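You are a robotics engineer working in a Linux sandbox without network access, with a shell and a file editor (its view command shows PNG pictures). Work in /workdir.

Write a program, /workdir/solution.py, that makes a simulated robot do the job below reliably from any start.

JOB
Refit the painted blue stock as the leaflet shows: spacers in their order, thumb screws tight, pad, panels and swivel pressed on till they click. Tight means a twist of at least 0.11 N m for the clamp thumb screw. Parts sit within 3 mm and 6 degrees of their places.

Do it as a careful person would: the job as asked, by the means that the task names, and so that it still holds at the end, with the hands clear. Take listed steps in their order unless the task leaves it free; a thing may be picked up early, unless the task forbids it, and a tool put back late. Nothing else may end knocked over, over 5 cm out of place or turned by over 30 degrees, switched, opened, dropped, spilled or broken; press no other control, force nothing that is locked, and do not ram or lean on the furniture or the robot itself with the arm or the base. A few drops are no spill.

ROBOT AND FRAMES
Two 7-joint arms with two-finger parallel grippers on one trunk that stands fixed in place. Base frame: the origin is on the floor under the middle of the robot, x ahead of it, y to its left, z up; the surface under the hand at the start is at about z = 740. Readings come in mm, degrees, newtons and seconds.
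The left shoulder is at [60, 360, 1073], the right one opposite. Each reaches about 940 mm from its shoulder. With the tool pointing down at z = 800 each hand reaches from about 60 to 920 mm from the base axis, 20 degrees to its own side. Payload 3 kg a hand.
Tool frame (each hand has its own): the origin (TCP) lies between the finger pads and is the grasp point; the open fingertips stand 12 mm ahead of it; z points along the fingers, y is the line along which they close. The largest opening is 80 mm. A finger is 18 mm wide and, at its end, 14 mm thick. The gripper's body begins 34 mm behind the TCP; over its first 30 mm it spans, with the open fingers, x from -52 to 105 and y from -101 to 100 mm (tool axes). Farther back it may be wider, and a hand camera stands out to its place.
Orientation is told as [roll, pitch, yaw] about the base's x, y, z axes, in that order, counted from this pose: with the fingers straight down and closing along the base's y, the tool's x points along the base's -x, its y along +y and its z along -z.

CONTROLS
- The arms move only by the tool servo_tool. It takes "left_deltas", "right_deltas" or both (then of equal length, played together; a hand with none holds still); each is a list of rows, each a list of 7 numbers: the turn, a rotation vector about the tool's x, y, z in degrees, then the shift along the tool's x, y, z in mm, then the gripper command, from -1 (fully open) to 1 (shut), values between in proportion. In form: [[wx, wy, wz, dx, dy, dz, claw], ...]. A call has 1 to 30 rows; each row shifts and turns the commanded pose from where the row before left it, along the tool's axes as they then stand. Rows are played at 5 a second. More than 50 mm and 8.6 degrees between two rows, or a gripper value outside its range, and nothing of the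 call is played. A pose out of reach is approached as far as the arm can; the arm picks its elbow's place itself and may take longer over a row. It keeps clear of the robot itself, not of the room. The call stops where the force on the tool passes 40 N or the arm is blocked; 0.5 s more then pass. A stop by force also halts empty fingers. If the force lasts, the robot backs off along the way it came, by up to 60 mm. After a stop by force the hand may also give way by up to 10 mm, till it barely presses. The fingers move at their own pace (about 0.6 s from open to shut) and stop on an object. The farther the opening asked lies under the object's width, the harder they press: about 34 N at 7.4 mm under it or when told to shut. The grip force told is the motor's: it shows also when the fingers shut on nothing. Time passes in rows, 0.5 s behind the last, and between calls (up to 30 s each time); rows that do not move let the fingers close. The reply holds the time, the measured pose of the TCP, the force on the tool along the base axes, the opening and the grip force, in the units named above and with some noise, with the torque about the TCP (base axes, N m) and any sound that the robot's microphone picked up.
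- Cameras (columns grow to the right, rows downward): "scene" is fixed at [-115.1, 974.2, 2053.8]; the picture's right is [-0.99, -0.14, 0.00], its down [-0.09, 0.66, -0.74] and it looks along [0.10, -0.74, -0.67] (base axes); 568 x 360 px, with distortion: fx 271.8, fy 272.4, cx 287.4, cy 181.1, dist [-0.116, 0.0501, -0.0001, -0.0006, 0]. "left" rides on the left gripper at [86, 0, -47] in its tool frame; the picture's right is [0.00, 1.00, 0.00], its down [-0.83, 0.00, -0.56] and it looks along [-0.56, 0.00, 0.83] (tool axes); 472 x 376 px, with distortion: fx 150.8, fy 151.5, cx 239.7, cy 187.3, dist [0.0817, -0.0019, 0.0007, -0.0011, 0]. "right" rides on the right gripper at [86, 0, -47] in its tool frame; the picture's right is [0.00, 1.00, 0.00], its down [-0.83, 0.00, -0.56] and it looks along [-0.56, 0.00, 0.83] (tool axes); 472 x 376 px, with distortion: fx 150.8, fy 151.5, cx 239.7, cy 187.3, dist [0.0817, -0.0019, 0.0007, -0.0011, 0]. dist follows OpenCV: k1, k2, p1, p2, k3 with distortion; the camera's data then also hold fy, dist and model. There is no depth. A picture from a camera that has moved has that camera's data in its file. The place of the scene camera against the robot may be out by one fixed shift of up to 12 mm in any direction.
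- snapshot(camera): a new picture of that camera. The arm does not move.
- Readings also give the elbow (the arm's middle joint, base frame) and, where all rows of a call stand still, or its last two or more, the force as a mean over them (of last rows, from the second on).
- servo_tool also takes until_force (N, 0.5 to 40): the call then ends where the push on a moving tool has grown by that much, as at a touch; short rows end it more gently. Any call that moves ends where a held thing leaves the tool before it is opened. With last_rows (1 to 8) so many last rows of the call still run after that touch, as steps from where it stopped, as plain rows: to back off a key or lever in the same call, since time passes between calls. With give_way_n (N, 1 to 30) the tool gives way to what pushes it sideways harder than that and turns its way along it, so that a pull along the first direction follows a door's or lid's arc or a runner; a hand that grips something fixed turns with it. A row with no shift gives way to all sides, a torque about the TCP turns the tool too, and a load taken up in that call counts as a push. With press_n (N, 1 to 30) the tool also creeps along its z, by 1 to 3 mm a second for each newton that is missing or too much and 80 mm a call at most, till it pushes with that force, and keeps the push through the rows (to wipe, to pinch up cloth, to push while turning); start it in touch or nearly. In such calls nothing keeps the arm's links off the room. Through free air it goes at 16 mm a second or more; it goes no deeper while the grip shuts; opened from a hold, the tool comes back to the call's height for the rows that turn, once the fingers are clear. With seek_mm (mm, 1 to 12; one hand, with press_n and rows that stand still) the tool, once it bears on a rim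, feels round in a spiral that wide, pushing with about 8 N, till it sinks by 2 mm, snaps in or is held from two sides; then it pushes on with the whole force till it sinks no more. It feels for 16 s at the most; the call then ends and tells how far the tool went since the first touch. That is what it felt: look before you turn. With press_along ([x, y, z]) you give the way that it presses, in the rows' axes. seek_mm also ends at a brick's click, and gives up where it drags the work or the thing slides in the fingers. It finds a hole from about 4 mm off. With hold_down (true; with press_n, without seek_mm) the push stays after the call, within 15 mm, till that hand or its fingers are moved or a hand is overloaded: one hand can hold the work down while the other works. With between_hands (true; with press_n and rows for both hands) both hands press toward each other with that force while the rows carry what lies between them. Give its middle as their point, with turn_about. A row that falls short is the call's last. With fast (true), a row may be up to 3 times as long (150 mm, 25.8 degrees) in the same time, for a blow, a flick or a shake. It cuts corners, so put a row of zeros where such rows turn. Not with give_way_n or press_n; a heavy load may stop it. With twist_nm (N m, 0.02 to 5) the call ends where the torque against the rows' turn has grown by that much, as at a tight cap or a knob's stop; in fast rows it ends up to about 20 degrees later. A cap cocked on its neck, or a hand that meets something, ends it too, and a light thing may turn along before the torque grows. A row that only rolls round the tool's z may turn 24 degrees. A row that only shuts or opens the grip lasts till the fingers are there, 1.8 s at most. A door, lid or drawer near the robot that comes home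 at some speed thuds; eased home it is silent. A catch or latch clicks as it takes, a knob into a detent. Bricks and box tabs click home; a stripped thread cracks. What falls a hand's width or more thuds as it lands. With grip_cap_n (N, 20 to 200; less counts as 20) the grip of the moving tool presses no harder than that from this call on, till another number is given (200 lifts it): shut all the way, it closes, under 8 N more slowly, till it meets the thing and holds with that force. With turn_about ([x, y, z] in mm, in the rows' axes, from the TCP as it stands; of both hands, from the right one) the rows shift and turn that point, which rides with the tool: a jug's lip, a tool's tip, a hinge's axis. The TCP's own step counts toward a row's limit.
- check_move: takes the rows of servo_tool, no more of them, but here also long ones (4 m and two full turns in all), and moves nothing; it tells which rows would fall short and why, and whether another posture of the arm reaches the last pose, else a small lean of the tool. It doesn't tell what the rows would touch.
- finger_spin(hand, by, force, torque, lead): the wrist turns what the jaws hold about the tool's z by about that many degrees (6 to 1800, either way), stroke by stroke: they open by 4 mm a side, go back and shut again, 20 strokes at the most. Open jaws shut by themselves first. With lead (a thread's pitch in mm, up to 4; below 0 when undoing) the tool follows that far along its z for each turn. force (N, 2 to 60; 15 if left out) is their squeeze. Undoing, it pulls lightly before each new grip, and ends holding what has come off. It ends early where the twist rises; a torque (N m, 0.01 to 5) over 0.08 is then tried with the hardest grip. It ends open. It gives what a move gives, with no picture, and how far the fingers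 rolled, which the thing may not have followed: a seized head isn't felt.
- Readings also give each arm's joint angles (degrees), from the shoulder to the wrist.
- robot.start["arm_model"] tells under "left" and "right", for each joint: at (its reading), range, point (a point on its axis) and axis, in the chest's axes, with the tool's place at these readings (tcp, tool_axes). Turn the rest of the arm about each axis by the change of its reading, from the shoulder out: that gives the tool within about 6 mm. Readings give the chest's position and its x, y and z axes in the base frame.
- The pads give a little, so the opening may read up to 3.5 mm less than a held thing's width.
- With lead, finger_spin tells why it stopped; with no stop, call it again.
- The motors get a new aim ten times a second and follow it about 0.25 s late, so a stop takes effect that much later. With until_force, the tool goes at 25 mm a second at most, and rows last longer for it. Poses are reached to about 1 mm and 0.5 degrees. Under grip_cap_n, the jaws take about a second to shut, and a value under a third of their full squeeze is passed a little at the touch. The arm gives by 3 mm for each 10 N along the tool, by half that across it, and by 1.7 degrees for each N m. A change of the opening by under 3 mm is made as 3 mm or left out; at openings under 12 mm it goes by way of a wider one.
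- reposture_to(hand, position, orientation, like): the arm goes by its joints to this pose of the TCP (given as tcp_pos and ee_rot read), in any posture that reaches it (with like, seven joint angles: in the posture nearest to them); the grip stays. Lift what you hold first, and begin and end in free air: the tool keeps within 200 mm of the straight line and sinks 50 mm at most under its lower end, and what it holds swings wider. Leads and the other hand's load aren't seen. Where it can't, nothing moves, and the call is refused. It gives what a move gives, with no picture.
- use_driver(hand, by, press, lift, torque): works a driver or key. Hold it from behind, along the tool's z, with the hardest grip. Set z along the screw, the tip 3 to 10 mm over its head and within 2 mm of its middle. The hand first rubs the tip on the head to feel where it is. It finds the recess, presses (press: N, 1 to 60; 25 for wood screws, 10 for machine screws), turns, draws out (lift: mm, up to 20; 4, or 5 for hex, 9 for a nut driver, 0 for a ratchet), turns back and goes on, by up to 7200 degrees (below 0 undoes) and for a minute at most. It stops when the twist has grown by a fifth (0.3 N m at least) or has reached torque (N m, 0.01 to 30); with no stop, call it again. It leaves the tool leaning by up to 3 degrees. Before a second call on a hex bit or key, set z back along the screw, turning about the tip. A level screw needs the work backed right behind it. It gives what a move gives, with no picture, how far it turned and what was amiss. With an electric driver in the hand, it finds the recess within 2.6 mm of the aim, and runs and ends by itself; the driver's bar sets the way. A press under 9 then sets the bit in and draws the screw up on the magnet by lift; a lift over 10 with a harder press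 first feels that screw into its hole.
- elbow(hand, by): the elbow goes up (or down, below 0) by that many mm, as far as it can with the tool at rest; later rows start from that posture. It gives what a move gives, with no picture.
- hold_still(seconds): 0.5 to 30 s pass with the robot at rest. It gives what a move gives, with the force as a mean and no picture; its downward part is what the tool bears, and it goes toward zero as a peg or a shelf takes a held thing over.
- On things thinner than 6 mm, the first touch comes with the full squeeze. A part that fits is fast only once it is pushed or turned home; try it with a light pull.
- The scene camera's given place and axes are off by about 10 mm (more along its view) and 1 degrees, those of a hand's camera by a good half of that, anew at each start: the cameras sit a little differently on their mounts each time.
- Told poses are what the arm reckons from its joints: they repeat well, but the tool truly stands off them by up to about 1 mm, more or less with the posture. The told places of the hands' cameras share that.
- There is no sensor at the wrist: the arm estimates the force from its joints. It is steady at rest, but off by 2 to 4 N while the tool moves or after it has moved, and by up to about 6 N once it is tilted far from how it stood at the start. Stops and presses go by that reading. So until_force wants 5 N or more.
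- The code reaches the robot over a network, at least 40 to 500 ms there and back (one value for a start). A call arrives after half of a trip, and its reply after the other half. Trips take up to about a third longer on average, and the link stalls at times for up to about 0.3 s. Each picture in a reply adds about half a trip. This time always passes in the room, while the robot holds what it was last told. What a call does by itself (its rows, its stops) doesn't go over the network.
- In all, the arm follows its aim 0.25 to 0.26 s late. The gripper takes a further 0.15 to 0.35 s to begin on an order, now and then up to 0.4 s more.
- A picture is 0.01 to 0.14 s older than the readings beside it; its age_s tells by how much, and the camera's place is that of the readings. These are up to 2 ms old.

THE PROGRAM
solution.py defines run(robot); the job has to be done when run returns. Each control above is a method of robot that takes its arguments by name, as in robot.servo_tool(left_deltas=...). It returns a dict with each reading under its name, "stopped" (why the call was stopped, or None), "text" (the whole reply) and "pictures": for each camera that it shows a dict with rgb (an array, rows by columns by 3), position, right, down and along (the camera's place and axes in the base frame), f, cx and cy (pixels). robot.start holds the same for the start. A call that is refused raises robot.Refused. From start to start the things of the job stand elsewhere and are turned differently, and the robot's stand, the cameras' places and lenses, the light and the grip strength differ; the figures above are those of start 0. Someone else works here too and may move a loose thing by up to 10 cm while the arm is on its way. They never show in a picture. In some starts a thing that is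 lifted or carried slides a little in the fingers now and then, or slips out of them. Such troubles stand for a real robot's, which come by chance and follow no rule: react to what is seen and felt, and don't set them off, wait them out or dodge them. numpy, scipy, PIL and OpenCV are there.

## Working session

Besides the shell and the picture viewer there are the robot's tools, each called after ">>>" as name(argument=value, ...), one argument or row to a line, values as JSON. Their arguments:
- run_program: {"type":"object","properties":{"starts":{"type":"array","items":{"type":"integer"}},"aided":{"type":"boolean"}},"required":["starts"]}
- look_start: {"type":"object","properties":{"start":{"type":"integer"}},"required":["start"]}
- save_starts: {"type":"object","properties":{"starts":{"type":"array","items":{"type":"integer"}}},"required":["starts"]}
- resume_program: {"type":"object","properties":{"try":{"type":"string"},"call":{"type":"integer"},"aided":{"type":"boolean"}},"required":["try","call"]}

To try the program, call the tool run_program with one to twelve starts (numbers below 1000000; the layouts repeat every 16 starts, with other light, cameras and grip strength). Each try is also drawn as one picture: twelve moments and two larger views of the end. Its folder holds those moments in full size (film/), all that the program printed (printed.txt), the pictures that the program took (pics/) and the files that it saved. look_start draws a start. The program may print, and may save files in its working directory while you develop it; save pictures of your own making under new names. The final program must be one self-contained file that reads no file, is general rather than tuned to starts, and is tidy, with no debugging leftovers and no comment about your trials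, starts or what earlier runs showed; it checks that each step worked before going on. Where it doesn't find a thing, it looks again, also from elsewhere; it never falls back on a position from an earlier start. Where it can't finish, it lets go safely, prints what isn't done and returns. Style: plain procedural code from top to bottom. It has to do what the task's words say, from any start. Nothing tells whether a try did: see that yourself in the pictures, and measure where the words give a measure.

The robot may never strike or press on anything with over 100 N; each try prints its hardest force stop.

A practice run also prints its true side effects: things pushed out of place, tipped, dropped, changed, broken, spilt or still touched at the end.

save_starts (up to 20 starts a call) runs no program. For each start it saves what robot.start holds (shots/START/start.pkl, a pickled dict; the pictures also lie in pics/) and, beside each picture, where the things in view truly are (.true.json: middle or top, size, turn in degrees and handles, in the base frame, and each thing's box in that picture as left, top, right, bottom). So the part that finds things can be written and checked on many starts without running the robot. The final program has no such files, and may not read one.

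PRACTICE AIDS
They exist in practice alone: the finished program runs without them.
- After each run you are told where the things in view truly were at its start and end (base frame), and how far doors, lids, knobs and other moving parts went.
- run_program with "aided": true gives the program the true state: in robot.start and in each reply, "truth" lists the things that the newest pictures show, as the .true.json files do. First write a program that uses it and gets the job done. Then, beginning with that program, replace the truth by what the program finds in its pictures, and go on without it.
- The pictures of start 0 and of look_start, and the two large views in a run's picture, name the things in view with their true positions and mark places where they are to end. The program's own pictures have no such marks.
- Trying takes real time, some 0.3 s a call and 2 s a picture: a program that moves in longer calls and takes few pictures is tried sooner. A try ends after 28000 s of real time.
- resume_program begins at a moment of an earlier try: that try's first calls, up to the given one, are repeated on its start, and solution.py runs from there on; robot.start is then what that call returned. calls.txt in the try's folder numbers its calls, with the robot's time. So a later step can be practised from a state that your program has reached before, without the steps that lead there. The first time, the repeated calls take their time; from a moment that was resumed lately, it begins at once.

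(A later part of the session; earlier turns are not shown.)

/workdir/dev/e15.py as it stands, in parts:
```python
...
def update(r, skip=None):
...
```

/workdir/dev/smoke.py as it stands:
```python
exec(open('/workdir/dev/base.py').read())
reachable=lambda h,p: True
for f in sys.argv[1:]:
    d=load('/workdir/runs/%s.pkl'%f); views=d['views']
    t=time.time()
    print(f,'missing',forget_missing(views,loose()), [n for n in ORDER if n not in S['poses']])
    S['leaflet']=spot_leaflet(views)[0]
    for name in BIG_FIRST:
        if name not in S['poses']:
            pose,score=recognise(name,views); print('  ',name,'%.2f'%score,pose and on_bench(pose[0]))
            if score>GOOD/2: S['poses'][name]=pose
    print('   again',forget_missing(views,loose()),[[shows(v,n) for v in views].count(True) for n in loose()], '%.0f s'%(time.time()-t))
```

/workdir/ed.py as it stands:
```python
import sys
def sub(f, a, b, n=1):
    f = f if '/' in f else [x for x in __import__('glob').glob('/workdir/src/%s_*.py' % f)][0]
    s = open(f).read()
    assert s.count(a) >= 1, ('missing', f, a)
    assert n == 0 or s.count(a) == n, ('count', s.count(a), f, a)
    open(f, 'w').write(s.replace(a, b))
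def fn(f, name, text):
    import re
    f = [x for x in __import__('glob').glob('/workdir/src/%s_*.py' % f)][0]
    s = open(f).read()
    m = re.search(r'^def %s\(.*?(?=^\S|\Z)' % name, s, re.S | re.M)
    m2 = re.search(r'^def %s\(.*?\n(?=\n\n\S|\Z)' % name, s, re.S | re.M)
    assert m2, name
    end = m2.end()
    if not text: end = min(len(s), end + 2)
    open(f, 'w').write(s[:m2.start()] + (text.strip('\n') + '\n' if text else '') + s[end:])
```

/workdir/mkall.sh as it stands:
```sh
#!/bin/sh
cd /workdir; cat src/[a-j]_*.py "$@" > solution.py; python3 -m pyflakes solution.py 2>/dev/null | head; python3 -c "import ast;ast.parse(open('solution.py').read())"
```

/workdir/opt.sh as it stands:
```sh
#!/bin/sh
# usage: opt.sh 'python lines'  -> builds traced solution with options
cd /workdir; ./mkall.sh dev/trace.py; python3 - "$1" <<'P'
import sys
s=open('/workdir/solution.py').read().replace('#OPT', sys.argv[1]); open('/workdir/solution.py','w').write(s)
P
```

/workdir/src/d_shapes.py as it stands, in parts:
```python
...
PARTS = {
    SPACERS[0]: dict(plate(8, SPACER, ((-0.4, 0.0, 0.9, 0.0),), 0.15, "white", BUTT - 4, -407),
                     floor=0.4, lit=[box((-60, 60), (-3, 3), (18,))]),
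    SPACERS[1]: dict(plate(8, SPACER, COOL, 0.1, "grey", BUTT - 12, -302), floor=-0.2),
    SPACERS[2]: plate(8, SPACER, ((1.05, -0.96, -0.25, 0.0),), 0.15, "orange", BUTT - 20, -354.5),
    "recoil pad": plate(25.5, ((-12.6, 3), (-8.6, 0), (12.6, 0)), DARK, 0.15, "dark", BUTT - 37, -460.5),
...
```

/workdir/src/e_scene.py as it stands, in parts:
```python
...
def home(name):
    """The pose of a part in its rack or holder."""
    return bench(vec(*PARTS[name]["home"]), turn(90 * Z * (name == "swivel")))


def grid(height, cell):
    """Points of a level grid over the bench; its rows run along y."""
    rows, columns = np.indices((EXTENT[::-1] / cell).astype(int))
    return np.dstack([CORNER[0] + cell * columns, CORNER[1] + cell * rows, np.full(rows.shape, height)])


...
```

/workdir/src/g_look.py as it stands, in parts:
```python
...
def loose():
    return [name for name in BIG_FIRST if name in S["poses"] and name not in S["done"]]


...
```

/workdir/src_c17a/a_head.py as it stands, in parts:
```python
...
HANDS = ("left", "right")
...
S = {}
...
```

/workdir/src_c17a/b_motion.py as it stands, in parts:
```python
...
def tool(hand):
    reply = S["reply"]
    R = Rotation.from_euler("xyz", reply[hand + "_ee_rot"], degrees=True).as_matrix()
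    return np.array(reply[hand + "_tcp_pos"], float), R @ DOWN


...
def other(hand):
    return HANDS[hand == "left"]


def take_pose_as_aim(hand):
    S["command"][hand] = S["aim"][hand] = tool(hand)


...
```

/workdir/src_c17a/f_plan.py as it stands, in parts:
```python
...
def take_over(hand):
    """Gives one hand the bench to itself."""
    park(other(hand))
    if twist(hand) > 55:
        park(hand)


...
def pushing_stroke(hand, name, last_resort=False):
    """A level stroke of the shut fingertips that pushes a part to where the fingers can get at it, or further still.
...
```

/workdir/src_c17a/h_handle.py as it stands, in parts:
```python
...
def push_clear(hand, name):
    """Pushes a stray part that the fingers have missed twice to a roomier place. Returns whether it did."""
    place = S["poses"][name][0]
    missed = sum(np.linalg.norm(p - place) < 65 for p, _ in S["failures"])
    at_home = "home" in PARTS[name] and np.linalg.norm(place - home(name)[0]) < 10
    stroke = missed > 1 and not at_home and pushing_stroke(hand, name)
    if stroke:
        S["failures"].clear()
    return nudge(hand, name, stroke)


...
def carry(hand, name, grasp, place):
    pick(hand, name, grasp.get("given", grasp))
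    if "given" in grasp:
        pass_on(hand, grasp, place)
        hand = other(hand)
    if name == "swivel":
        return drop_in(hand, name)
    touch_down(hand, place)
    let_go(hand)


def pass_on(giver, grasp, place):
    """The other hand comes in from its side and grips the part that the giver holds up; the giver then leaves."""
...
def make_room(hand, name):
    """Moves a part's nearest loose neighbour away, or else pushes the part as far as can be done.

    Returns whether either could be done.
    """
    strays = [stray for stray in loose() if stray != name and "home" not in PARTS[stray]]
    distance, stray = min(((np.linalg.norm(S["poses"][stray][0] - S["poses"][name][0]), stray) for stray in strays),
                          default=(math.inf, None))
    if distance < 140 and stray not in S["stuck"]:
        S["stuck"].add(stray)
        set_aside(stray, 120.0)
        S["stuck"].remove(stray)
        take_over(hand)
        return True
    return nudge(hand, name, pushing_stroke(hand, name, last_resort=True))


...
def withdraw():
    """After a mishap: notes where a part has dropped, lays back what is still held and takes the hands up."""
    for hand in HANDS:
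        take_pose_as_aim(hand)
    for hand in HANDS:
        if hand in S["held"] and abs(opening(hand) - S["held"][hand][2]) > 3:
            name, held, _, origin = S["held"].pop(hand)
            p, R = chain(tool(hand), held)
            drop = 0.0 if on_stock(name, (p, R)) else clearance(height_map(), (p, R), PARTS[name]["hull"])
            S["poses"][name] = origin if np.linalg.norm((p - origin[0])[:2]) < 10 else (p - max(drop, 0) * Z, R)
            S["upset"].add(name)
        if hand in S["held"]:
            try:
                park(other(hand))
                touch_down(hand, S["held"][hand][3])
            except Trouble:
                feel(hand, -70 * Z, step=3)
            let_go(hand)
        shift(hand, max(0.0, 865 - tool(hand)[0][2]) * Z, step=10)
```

View /workdir/v/a.png

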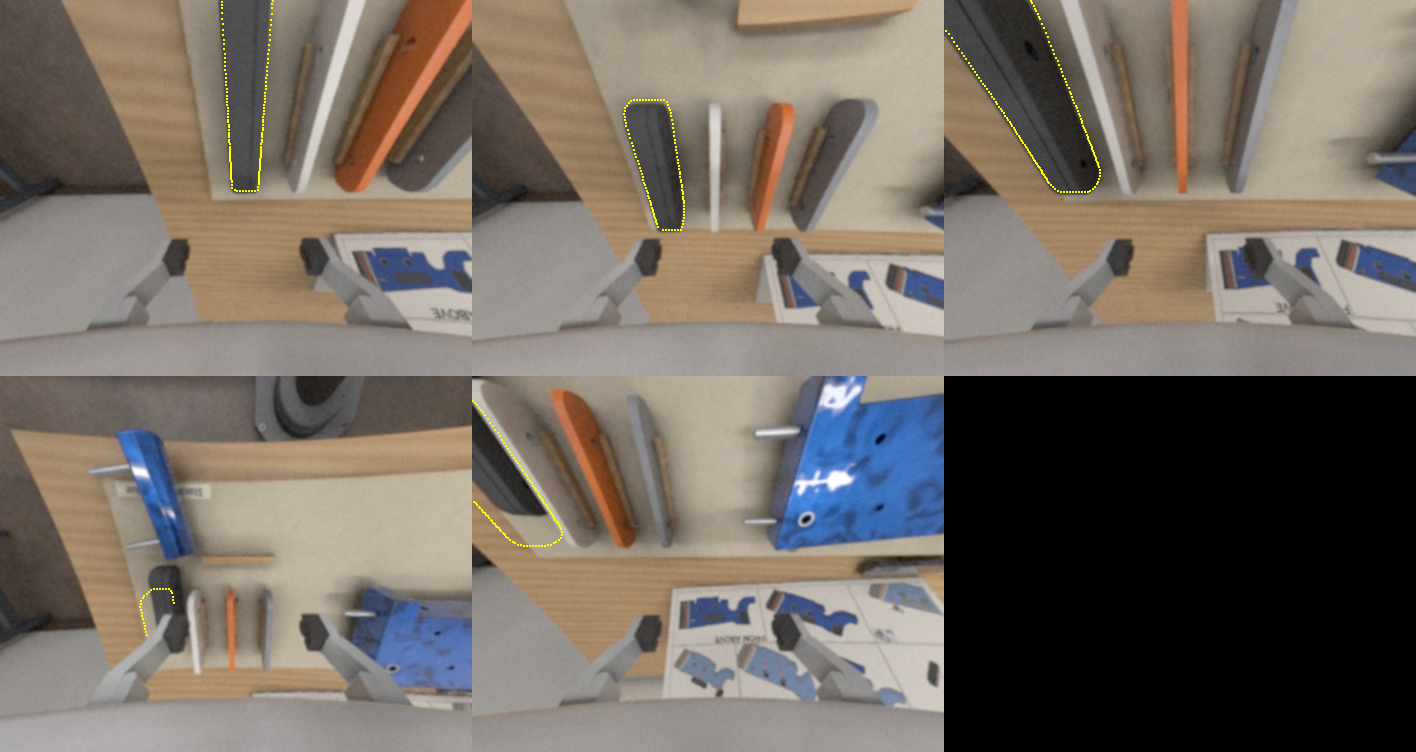

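```bash
cd /workdir && sed -n '/^def twist/,/^def /p;/^def take_over/,/^def /p' src/*.py | head -30; grep -n "withdraw\|\"upset\"" src/* | cut -c1-160; sed -n '/^def hop/,/^def slide_in/p' src/i_seat.py | head -50
```

```text
def twist(hand):
    """How far the upper arm is turned round. It wanders over many moves, and brings the elbow near the trunk."""
    return abs(S["reply"][hand + "_joint angles"][2])


def get_up(hand):
def take_over(hand):
    """Gives one hand the bench to itself."""
    park(other(hand))
    if twist(hand) > 55:
        park(hand)


# ---------------------------------------------------------------- choosing grips

def hand_for(name):
src/e_scene.py:166:    return [covered(view, things + [racks_before(view, pose[0])] * (name in S["upset"])) for view in views]
src/e_scene.py:355:    ways = (False, True) if name in S["upset"] else (False,)
src/g_look.py:172:    if name in S["upset"] or (score < 2 * GOOD and len(guesses) > 1 and kind != "plate"):
src/g_look.py:177:    if name == "recoil pad" and name in S["upset"] and free:
src/h_handle.py:184:def withdraw():
src/h_handle.py:194:            S["upset"].add(name)
src/j_run.py:20:            return S["upset"].remove(name)
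src/j_run.py:26:            return S["upset"].remove(name)
src/j_run.py:72:        if part in S["upset"]:
src/j_run.py:126:            withdraw()
src/j_run.py:127:            S["upset"].update(names)
def hop(hand, mouth, way, depth, limit):
    """Tries the held part at offsets round the tool pose at its holes' mouths, until it slips in."""
    first = S["stock"][1] @ (Y if abs(way @ S["stock"][1][:, 0]) > 0.7 else X)
    axes, tried = np.array([first, np.cross(way, first), way]), []
    for _ in range(40):
        start = mouth[0] + vec(*likeliest_spot(tried), -3.5) @ axes
        if settle(hand, start, mouth[1], guard=9, step=5) or np.linalg.norm(tool(hand)[0] - start) > 2.5:
            check_grip(hand)
            break
        feel(hand, (3.5 + depth) * way, limit)
        check_grip(hand)
        tried.append(axes @ (tool(hand)[0] - mouth[0]))
        if tried[-1][2] > 3.2:
            return
        move(hand, start, step=3)
    S["failures"].append(mouth)
    raise Trouble("the %s did not find its holes" % S["held"][hand][0])


def level(hand, pose):
    """Stands the held part on the board under this pose, which sets it level and shows its height in the fingers."""
    stand = pose[0] - RISE * Z, pose[1]
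    touch_down(hand, stand)
    press(hand, -Z, 12)
    now = chain(tool(hand), S["held"][hand][1])
    levelled = turn(heading(now[1][:, 0]) * Z)
    p = tool(hand)[0] + levelled @ now[1].T @ (now[0] - tool(hand)[0])
    S["held"][hand][1] = chain(inverse(tool(hand)), (vec(p[0], p[1], stand[0][2]), levelled))
    S["held"][hand][3] = stand
    move(hand, tool(hand)[0], step=2)


def slide_in(hand, mouth, way, depth, back):
```

```bash
cd /workdir && cat > /tmp/e5.py <<'E'
exec(open('ed.py').read())
sub('h', '''    """After a mishap: notes where a part has dropped, lays back what is still held and takes the hands up."""
    for hand in HANDS:
        take_pose_as_aim(hand)
''', '''    """After a mishap: notes which parts may have stirred, lays back what is still held and takes the hands up."""
    for hand in HANDS:
        take_pose_as_aim(hand)
        S["upset"].update(name for name in loose() if np.linalg.norm(S["poses"][name][0] - tool(hand)[0]) < 120)
''')
sub('h', '''    at_home = "home" in PARTS[name] and np.linalg.norm(place - home(name)[0]) < 10
    stroke = missed > 1 and not at_home and pushing_stroke(hand, name)''', '''    stroke = missed > 1 and not at_home(name) and pushing_stroke(hand, name)''')
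sub('h', '''if stray != name and "home" not in PARTS[stray]]''', '''if stray != name and not at_home(stray)]''')
sub('e', '''def grid(height, cell):''', '''def at_home(name):
    return "home" in PARTS[name] and np.linalg.norm(S["poses"][name][0] - home(name)[0]) < 10


def grid(height, cell):''')
sub('h', '''        pass_on(hand, grasp, place)
        hand = other(hand)
''', '''        pass_on(hand, grasp, place)
        hand = other(hand)
        take_over(hand)
''')
E
python3 /tmp/e5.py; ./opt.sh "RESUME=['095_start259/state0153']; UPSET={'recoil pad','orange spacer','grey spacer'}; ORDER=ORDER[:4]; MAXTRY=10"; sed -n '/^def run(robot):/,$p' dev/trace.py | cut -c1-200
```

```text
def run(robot):
    global prepare, ORDER, RESUME
    if isinstance(RESUME, list):
        RESUME = ['/workdir/runs/%s.pkl' % r for r in RESUME]
        RESUME = min(RESUME, key=lambda f: abs((lambda d: d.get('S', d))(pickle.load(open(f, 'rb')))['reply']['time_s'] - robot.start['time_s']))
    if RESUME:
        st = pickle.load(open(RESUME, 'rb')); DBG['calls'] = int(RESUME[-8:-4]) if 'state' in RESUME else 0
        if 'S' in st:
            st['S']['poses'][st['name']] = st['result'][0]; st = st['S']
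        if EXP:
            S.update(st, robot=Counting(robot)); return EXP()
        def prepare():
            S.update(st); S.setdefault('failures', []); S.setdefault('stale', False); S.setdefault('stuck', set()); S.setdefault('upset', set()); S.setdefault('latched', False); S['upset'] |= UPSET; r
        ORDER = [n for n in ORDER if n not in st['done']]
        if 'left_tcp_pos' not in robot.start: robot.start.update(st['reply'])
    _run(Counting(robot))
    log('END real %.0f' % (time.time() - DBG['t0']))
    S['robot'].snapshot(camera='left'); st = true_of('butt stock', S['stock'][0])
    if st:
        for n in ORDER:
            P = PARTS[n]['points']; R = turn((st['yaw'] + 90) * Z); want = np.array(st['centre']) + R @ (vec(*PARTS[n]['seat']) + (P.min(0) + P.max(0)) / 2)
            t = true_of(KEY[n], want)
            if t: log('FINAL', n, t['centre'] - want, 'yaw', t['yaw'] - st['yaw'], 'tilt', t['tilt'])
```

>>> resume_program(
  try="095_start259",
  call=153,
  aided=true,
)

```text
start 259: the program ran to its end; ended at 750 s after 537 calls; force stops 0; side effects: none; picture: runs/096_start259/film.png
truly, at the start (base frame, mm): white butt spacer middle [635.0, -364.0, 771.0], turned 0.0 degrees; grey butt spacer middle [635.0, -259.0, 771.0], turned 0.0 degrees; orange butt spacer middle [635.0, -312.0, 771.0], turned 0.0 degrees; blue cheek rest middle [457.0, -405.0, 771.0], turned -170.0 degrees; black recoil pad middle [635.0, -418.0, 771.0], turned 0.0 degrees; clamp thumb screw middle [766.0, 185.0, 749.0], turned -37.0 degrees; clamp thumb screw middle [477.0, 54.0, 766.0], turned 89.0 degrees; carbon side panel middle [755.0, 100.0, 748.0], turned -87.0 degrees; rubber grip panel middle [563.0, 367.0, 762.0], turned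 -144.0 degrees; push button swivel middle [469.0, 245.0, 784.0], turned 0.0 degrees; blue butt stock middle [626.0, 42.0, 785.0], turned -90.0 degrees; beige work board middle [580.0, -30.0, 764.0], turned -90.0 degrees; stock leaflet middle [891.0, -59.0, 873.0], turned -86.0 degrees; wooden rod handle middle [860.0, 445.0, 811.0], turned -90.0 degrees
truly, at the end (base frame, mm): white butt spacer middle [628.0, -127.0, 784.0], turned 0.0 degrees; grey butt spacer middle [628.0, -135.0, 784.0], turned 0.0 degrees; orange butt spacer middle [628.0, -143.0, 784.0], turned 0.0 degrees; blue cheek rest middle [458.0, -405.0, 771.0], turned -170.0 degrees; black recoil pad middle [628.0, -160.0, 785.0], turned 0.0 degrees; clamp thumb screw middle [766.0, 185.0, 749.0], turned -37.0 degrees; clamp thumb screw middle [499.0, 91.0, 762.0], turned 51.0 degrees; carbon side panel middle [755.0, 100.0, 748.0], turned -87.0 degrees; rubber grip panel middle [563.0, 368.0, 762.0], turned -144.0 degrees; push button swivel middle [470.0, 246.0, 784.0], turned 0.0 degrees; blue butt stock middle [627.0, 45.0, 785.0], turned -90.0 degrees; beige work board middle [580.0, -29.0, 764.0], turned -90.0 degrees; stock leaflet middle [891.0, -59.0, 873.0], turned -86.0 degrees
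trying again: the white spacer has slipped
done
```

```bash
cd /workdir && ./fl.sh 259 150 | grep -v "feel\|press\|stock \[" | head -40; sed -n '/^def drop_in/,/^def /p' src/i_seat.py >/dev/null; grep -v -E "^ *[0-9]+ +[0-9]+ +(fit|far) " runs/095_start256/log.txt | awk '/INJECTED/{f=1} f' | head -4 | cut -c1-150;  grep -B8 "did not find" runs/095_start26[14]/log.txt | grep -v feel | cut -c1-200 | head; grep -A3 inhand runs/095_start264/log.txt | grep "inhand second" | cut -c1-200; grep "inhand carbon" runs/095_start261/log.txt | cut -c1-200
```

```text
 153   180   survey
 183   205    leaflet [ 170. -112.    0.] 4.4 score 0.58
 183   205 PART white spacer real 55
 183   205   recover recoil pad
 197   217    fit recoil pad score 0.40 at [ -28.4 -444.6  771.7] yaw -0.8 tilt 0.7 | err [0.  0.3 0.7] true yaw -1.0 tilt 90 pics [8]
 197   217    fit recoil pad score 0.23 at [  -5.8 -444.8  772. ] yaw -0.9 tilt 0.2 | err [22.6  0.1  1. ] true yaw -1.0 tilt 90 pics [8]
 197   217    fit recoil pad score 0.34 at [ -27.7 -442.   770.6] yaw -0.9 tilt 67.9 | err [ 0.8  2.9 -0.4] true yaw -1.0 tilt 90 pics [8]
 197   217    fit recoil pad score 0.22 at [   7.4 -442.4  769.8] yaw -0.8 tilt 52.0 | err [35.9  2.4 -1.2] true yaw -1.0 tilt 90 pics [8]
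 197   217    fit recoil pad score 0.40 at [ -28.4 -444.6  771.8] yaw -0.8 tilt 0.9 | err [0.1 0.3 0.8] true yaw -1.0 tilt 90 pics [8]
 209   228    fit recoil pad score 0.48 at [ -27.7 -444.7  771.8] yaw -1.0 tilt 0.0 | err [0.7 0.2 0.8] true yaw -1.0 tilt 90 pics [11]
 209   228    fit recoil pad score 0.48 at [ -27.7 -444.7  771.8] yaw -1.0 tilt 0.3 | err [0.8 0.2 0.8] true yaw -1.0 tilt 90 pics [11]
 209   228    fit recoil pad score 0.35 at [ -28.5 -442.4  773.1] yaw -1.0 tilt 51.8 | err [-0.   2.5  2.1] true yaw -1.0 tilt 90 pics [11]
 209   228    fit recoil pad score 0.48 at [ -27.7 -444.7  771.7] yaw -1.0 tilt 0.4 | err [0.8 0.3 0.7] true yaw -1.0 tilt 90 pics [11]
 209   228   recover white spacer
 221   238    fit white spacer score 0.55 at [  10.7 -408.3  772.8] yaw -0.2 tilt 0.8 | err [ 0.2 -0.5  1.8] true yaw 0.0 tilt 90 pics [14]
 221   238    fit white spacer score 0.65 at [  10.7 -408.2  772.8] yaw -0.0 tilt 0.2 | err [ 0.3 -0.4  1.8] true yaw 0.0 tilt 90 pics [14]
 221   238    fit white spacer score 0.55 at [  10.7 -408.2  772.8] yaw -0.0 tilt 0.2 | err [ 0.3 -0.4  1.8] true yaw 0.0 tilt 90 pics [14]
 221   238   recover grey spacer
 233   247    fit grey spacer score 0.38 at [  11.1 -303.6  772.6] yaw -0.3 tilt 1.0 | err [ 0.9 -0.8  1.6] true yaw 0.0 tilt 90 pics [17]
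 233   247    fit grey spacer score 0.37 at [  11.2 -303.6  772.5] yaw -0.2 tilt 0.9 | err [ 1.  -0.8  1.5] true yaw 0.0 tilt 90 pics [17]
 233   247   recover orange spacer
 245   258    fit orange spacer score 0.55 at [  11.  -356.1  772.4] yaw -0.2 tilt 0.1 | err [ 0.6 -0.3  1.4] true yaw 0.0 tilt 90 pics [20]
 245   258    fit orange spacer score 0.55 at [  10.9 -356.1  772.4] yaw -0.2 tilt 0.1 | err [ 0.6 -0.3  1.4] true yaw 0.0 tilt 90 pics [20]
 245   258    fit orange spacer score 0.55 at [  11.  -356.1  772.4] yaw -0.2 tilt 0.1 | err [ 0.6 -0.3  1.4] true yaw 0.0 tilt 90 pics [20]
 269   277    fit white spacer score 0.55 at [  10.7 -408.3  772.5] yaw -0.1 tilt 0.1 | err [ 0.2 -0.4  1.5] true yaw 0.0 tilt 90 pics [26]
 270   277   nudge white spacer from [ -82.8 -408.3  779.6] (array([ 0.,  7., -0.]), 89.86472732203225) by [70.  -0.2  0. ]
 293   312    fit white spacer score 0.54 at [  69.4 -408.8  772.4] yaw 0.2 tilt 0.9 | err [ 0.9 -0.1  1.4] true yaw 0.0 tilt 90 pics [30]
 294   312   pick right white spacer cost 7.0 lean [-0.8  0.5] yaw 0 at [ 0.  0. 20.] cant None
 301   320     shut on 7.0 miss [0.  0.3 0. ] F [-0.8 -0.4 -0.1] J [-12.0, 39.3, 12.0, 106.8, -14.4, 35.5, 8.9]
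 302   322    picked w 7.0
 304   323       STOP stopped in row 9 (right hand): the held thing left the tool; the commanded pose is now the measured one
 304   326 TROUBLE <run_path>.Trouble: the white spacer has slipped ['refit', 'f', 'refit', 'bring', 'slide_in', 'level', 'touch_down', 'travel', 'che
 306   328 PART white spacer real 113
 306   328   recover white spacer
 318   335    fit white spacer score 0.61 at [   4.  -221.3  772.3] yaw -0.4 tilt 0.2 | err [-0.  -0.4  1.3] true yaw 0.0 tilt 90 pics [34]
 318   335   recover grey spacer
 330   345    fit grey spacer score 0.45 at [  10.7 -304.1  773. ] yaw -0.2 tilt 2.7 | err [ 0.4 -1.3  2. ] true yaw 0.0 tilt 90 pics [37]
 330   345    fit grey spacer score 0.42 at [  10.8 -304.   772.9] yaw -0.3 tilt 2.1 | err [ 0.5 -1.2  1.9] true yaw 0.0 tilt 90 pics [37]
 330   345    fit grey spacer score 0.42 at [  10.7 -304.   772.9] yaw -0.3 tilt 2.1 | err [ 0.5 -1.2  1.9] true yaw 0.0 tilt 90 pics [37]
 354   364    fit white spacer score 0.61 at [   4.1 -221.2  772.3] yaw -0.5 tilt 0.2 | err [ 0.  -0.4  1.3] true yaw 0.0 tilt 90 pics [43]
 953  1363   INJECTED SLIP swivel near [-155.3  202.8  865.9]
 953  1366 TROUBLE <run_path>.Trouble: the swivel has slipped ['refit', 'f', 'refit', 'bring', 'drop_in', 'travel', 'check_grip']
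 955  1368 PART swivel real 759
 955  1368   recover swivel
runs/095_start261/log.txt:1122  1662 TROUBLE <run_path>.Trouble: the carbon panel did not find its holes ['refit', 'f', 'refit', 'bring', 'drop_in', 'hop']
--
runs/095_start264/log.txt- 857  1062     shut on 25.5 miss [-0.3 -0.5  0. ] F [-0.7  1.2  0.3] J [-17.1, 20.3, 20.4, 151.1, -128.9, 8.4, -54.0]
runs/095_start264/log.txt- 858  1063    picked w 25.5
runs/095_start264/log.txt- 863  1073    inhand second thumb screw shift [0.  0.8 0.8] turn [-0.2  0.4  0.6] w 25.5 at [ -25.6 -111.7  867.5] yaw -150.5 tilt 0.8 | err [0.5 1.7 1. ] true yaw -139.0 til
runs/095_start264/log.txt- 864  1074       SHORT left [ 1.9  1.1 16.2] at [500.9  81.3 855.2] [0.0, -52.9, 29.7] J [-35.1, 98.6, 83.0, 139.6, -145.1, 125.4, 119.0] F [-3.2 -1.  -0.7]
runs/095_start264/log.txt- 865  1075       SHORT left [2.3 1.2 9.1] at [501.3  81.4 848.1] [0.0, -52.9, 29.2] J [-35.3, 98.3, 81.9, 139.4, -145.7, 124.3, 119.1] F [-0.6  1.1 -0.9]
runs/095_start264/log.txt- 866  1076       SHORT left [2.2 1.2 7. ] at [501.2  81.4 846. ] [0.0, -52.9, 29.2] J [-35.2, 98.3, 81.7, 139.3, -145.8, 124.2, 119.3] F [-0.9 -0.7  0.7]
runs/095_start264/log.txt- 867  1077       SHORT left [3.  1.3 5.1] at [502.   81.5 844.1] [0.7, -53.1, 28.6] J [-35.0, 98.1, 81.4, 139.0, -145.7, 124.2, 119.2] F [-1.3  0.2 -1.3]
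runs/095_start264/log.txt- 868  1078       SHORT left [2.6 1.4 4.2] at [501.6  81.6 843.2] [0.7, -53.1, 28.6] J [-35.0, 98.1, 81.3, 139.0, -145.8, 124.2, 119.3] F [-0.6 -0.3 -1.2]
 115   137    inhand second thumb screw shift [-0.1  0.   1.2] turn [ 0.  -0.1 -0. ] w 25.5 at [-140.2   69.6  825.6] yaw 0.2 tilt 67.0 | err [-1.   0.2 -0.3] true yaw 1.0 tilt 67 pic 25
 863  1073    inhand second thumb screw shift [0.  0.8 0.8] turn [-0.2  0.4  0.6] w 25.5 at [ -25.6 -111.7  867.5] yaw -150.5 tilt 0.8 | err [0.5 1.7 1. ] true yaw -139.0 tilt 1 pic 134
 872  1087    inhand second thumb screw shift [-0.1 -0.6  0.4] turn [ 0.3 -0.5 -0.7] w 25.3 at [-138.4   73.6  826.2] yaw -3.0 tilt 67.3 | err [-1.3  0.5  0.4] true yaw 27.0 tilt 66 pic 135
 967  1196    inhand second thumb screw shift [0.1 0.8 0.2] turn [-0.2  0.7  0.5] w 25.5 at [ -26.2 -112.4  868.8] yaw -150.4 tilt 0.9 | err [-0.2  0.9  1.3] true yaw -136.0 tilt 0 pic 153
 940  1435    inhand carbon panel shift [0.2 0.4 0. ] turn [-1.  -2.   0.5] w 31.0 at [ 25.6 -47.1 823.6] yaw -1.3 tilt 1.9 | err [ 2.3 -0.5  1.2] true yaw 89.0 tilt 3 pic 146
1126  1666    inhand carbon panel shift [-0.  -0.5  0.9] turn [ 4.9 -0.8 -0.4] w 31.0 at [ 22.3 212.4 811.5] yaw 76.9 tilt 3.0 | err [0.5 1.  0.1] true yaw 167.0 tilt 4 pic 147
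1218  1771    inhand carbon panel shift [-0.3  0.4  0.4] turn [ 2.5 -0.2  0.3] w 30.7 at [ 23.9 -47.2 824.5] yaw 178.9 tilt 2.4 | err [1.6 0.4 0.1] true yaw -91.0 tilt 4 pic 165
```

```bash
cd /workdir && ./mkall.sh && awk 'length>120' solution.py; grep -c DBG solution.py; wc -l solution.py; python3 dev/smoke.py 057_start35/survey021 | tail -1; rm -rf src_c17b; cp -r src src_c17b
```

```text
0
2285 solution.py
   again False [1, 1, 1, 0, 1, 2, 1, 2, 2, 2] 7 s
```

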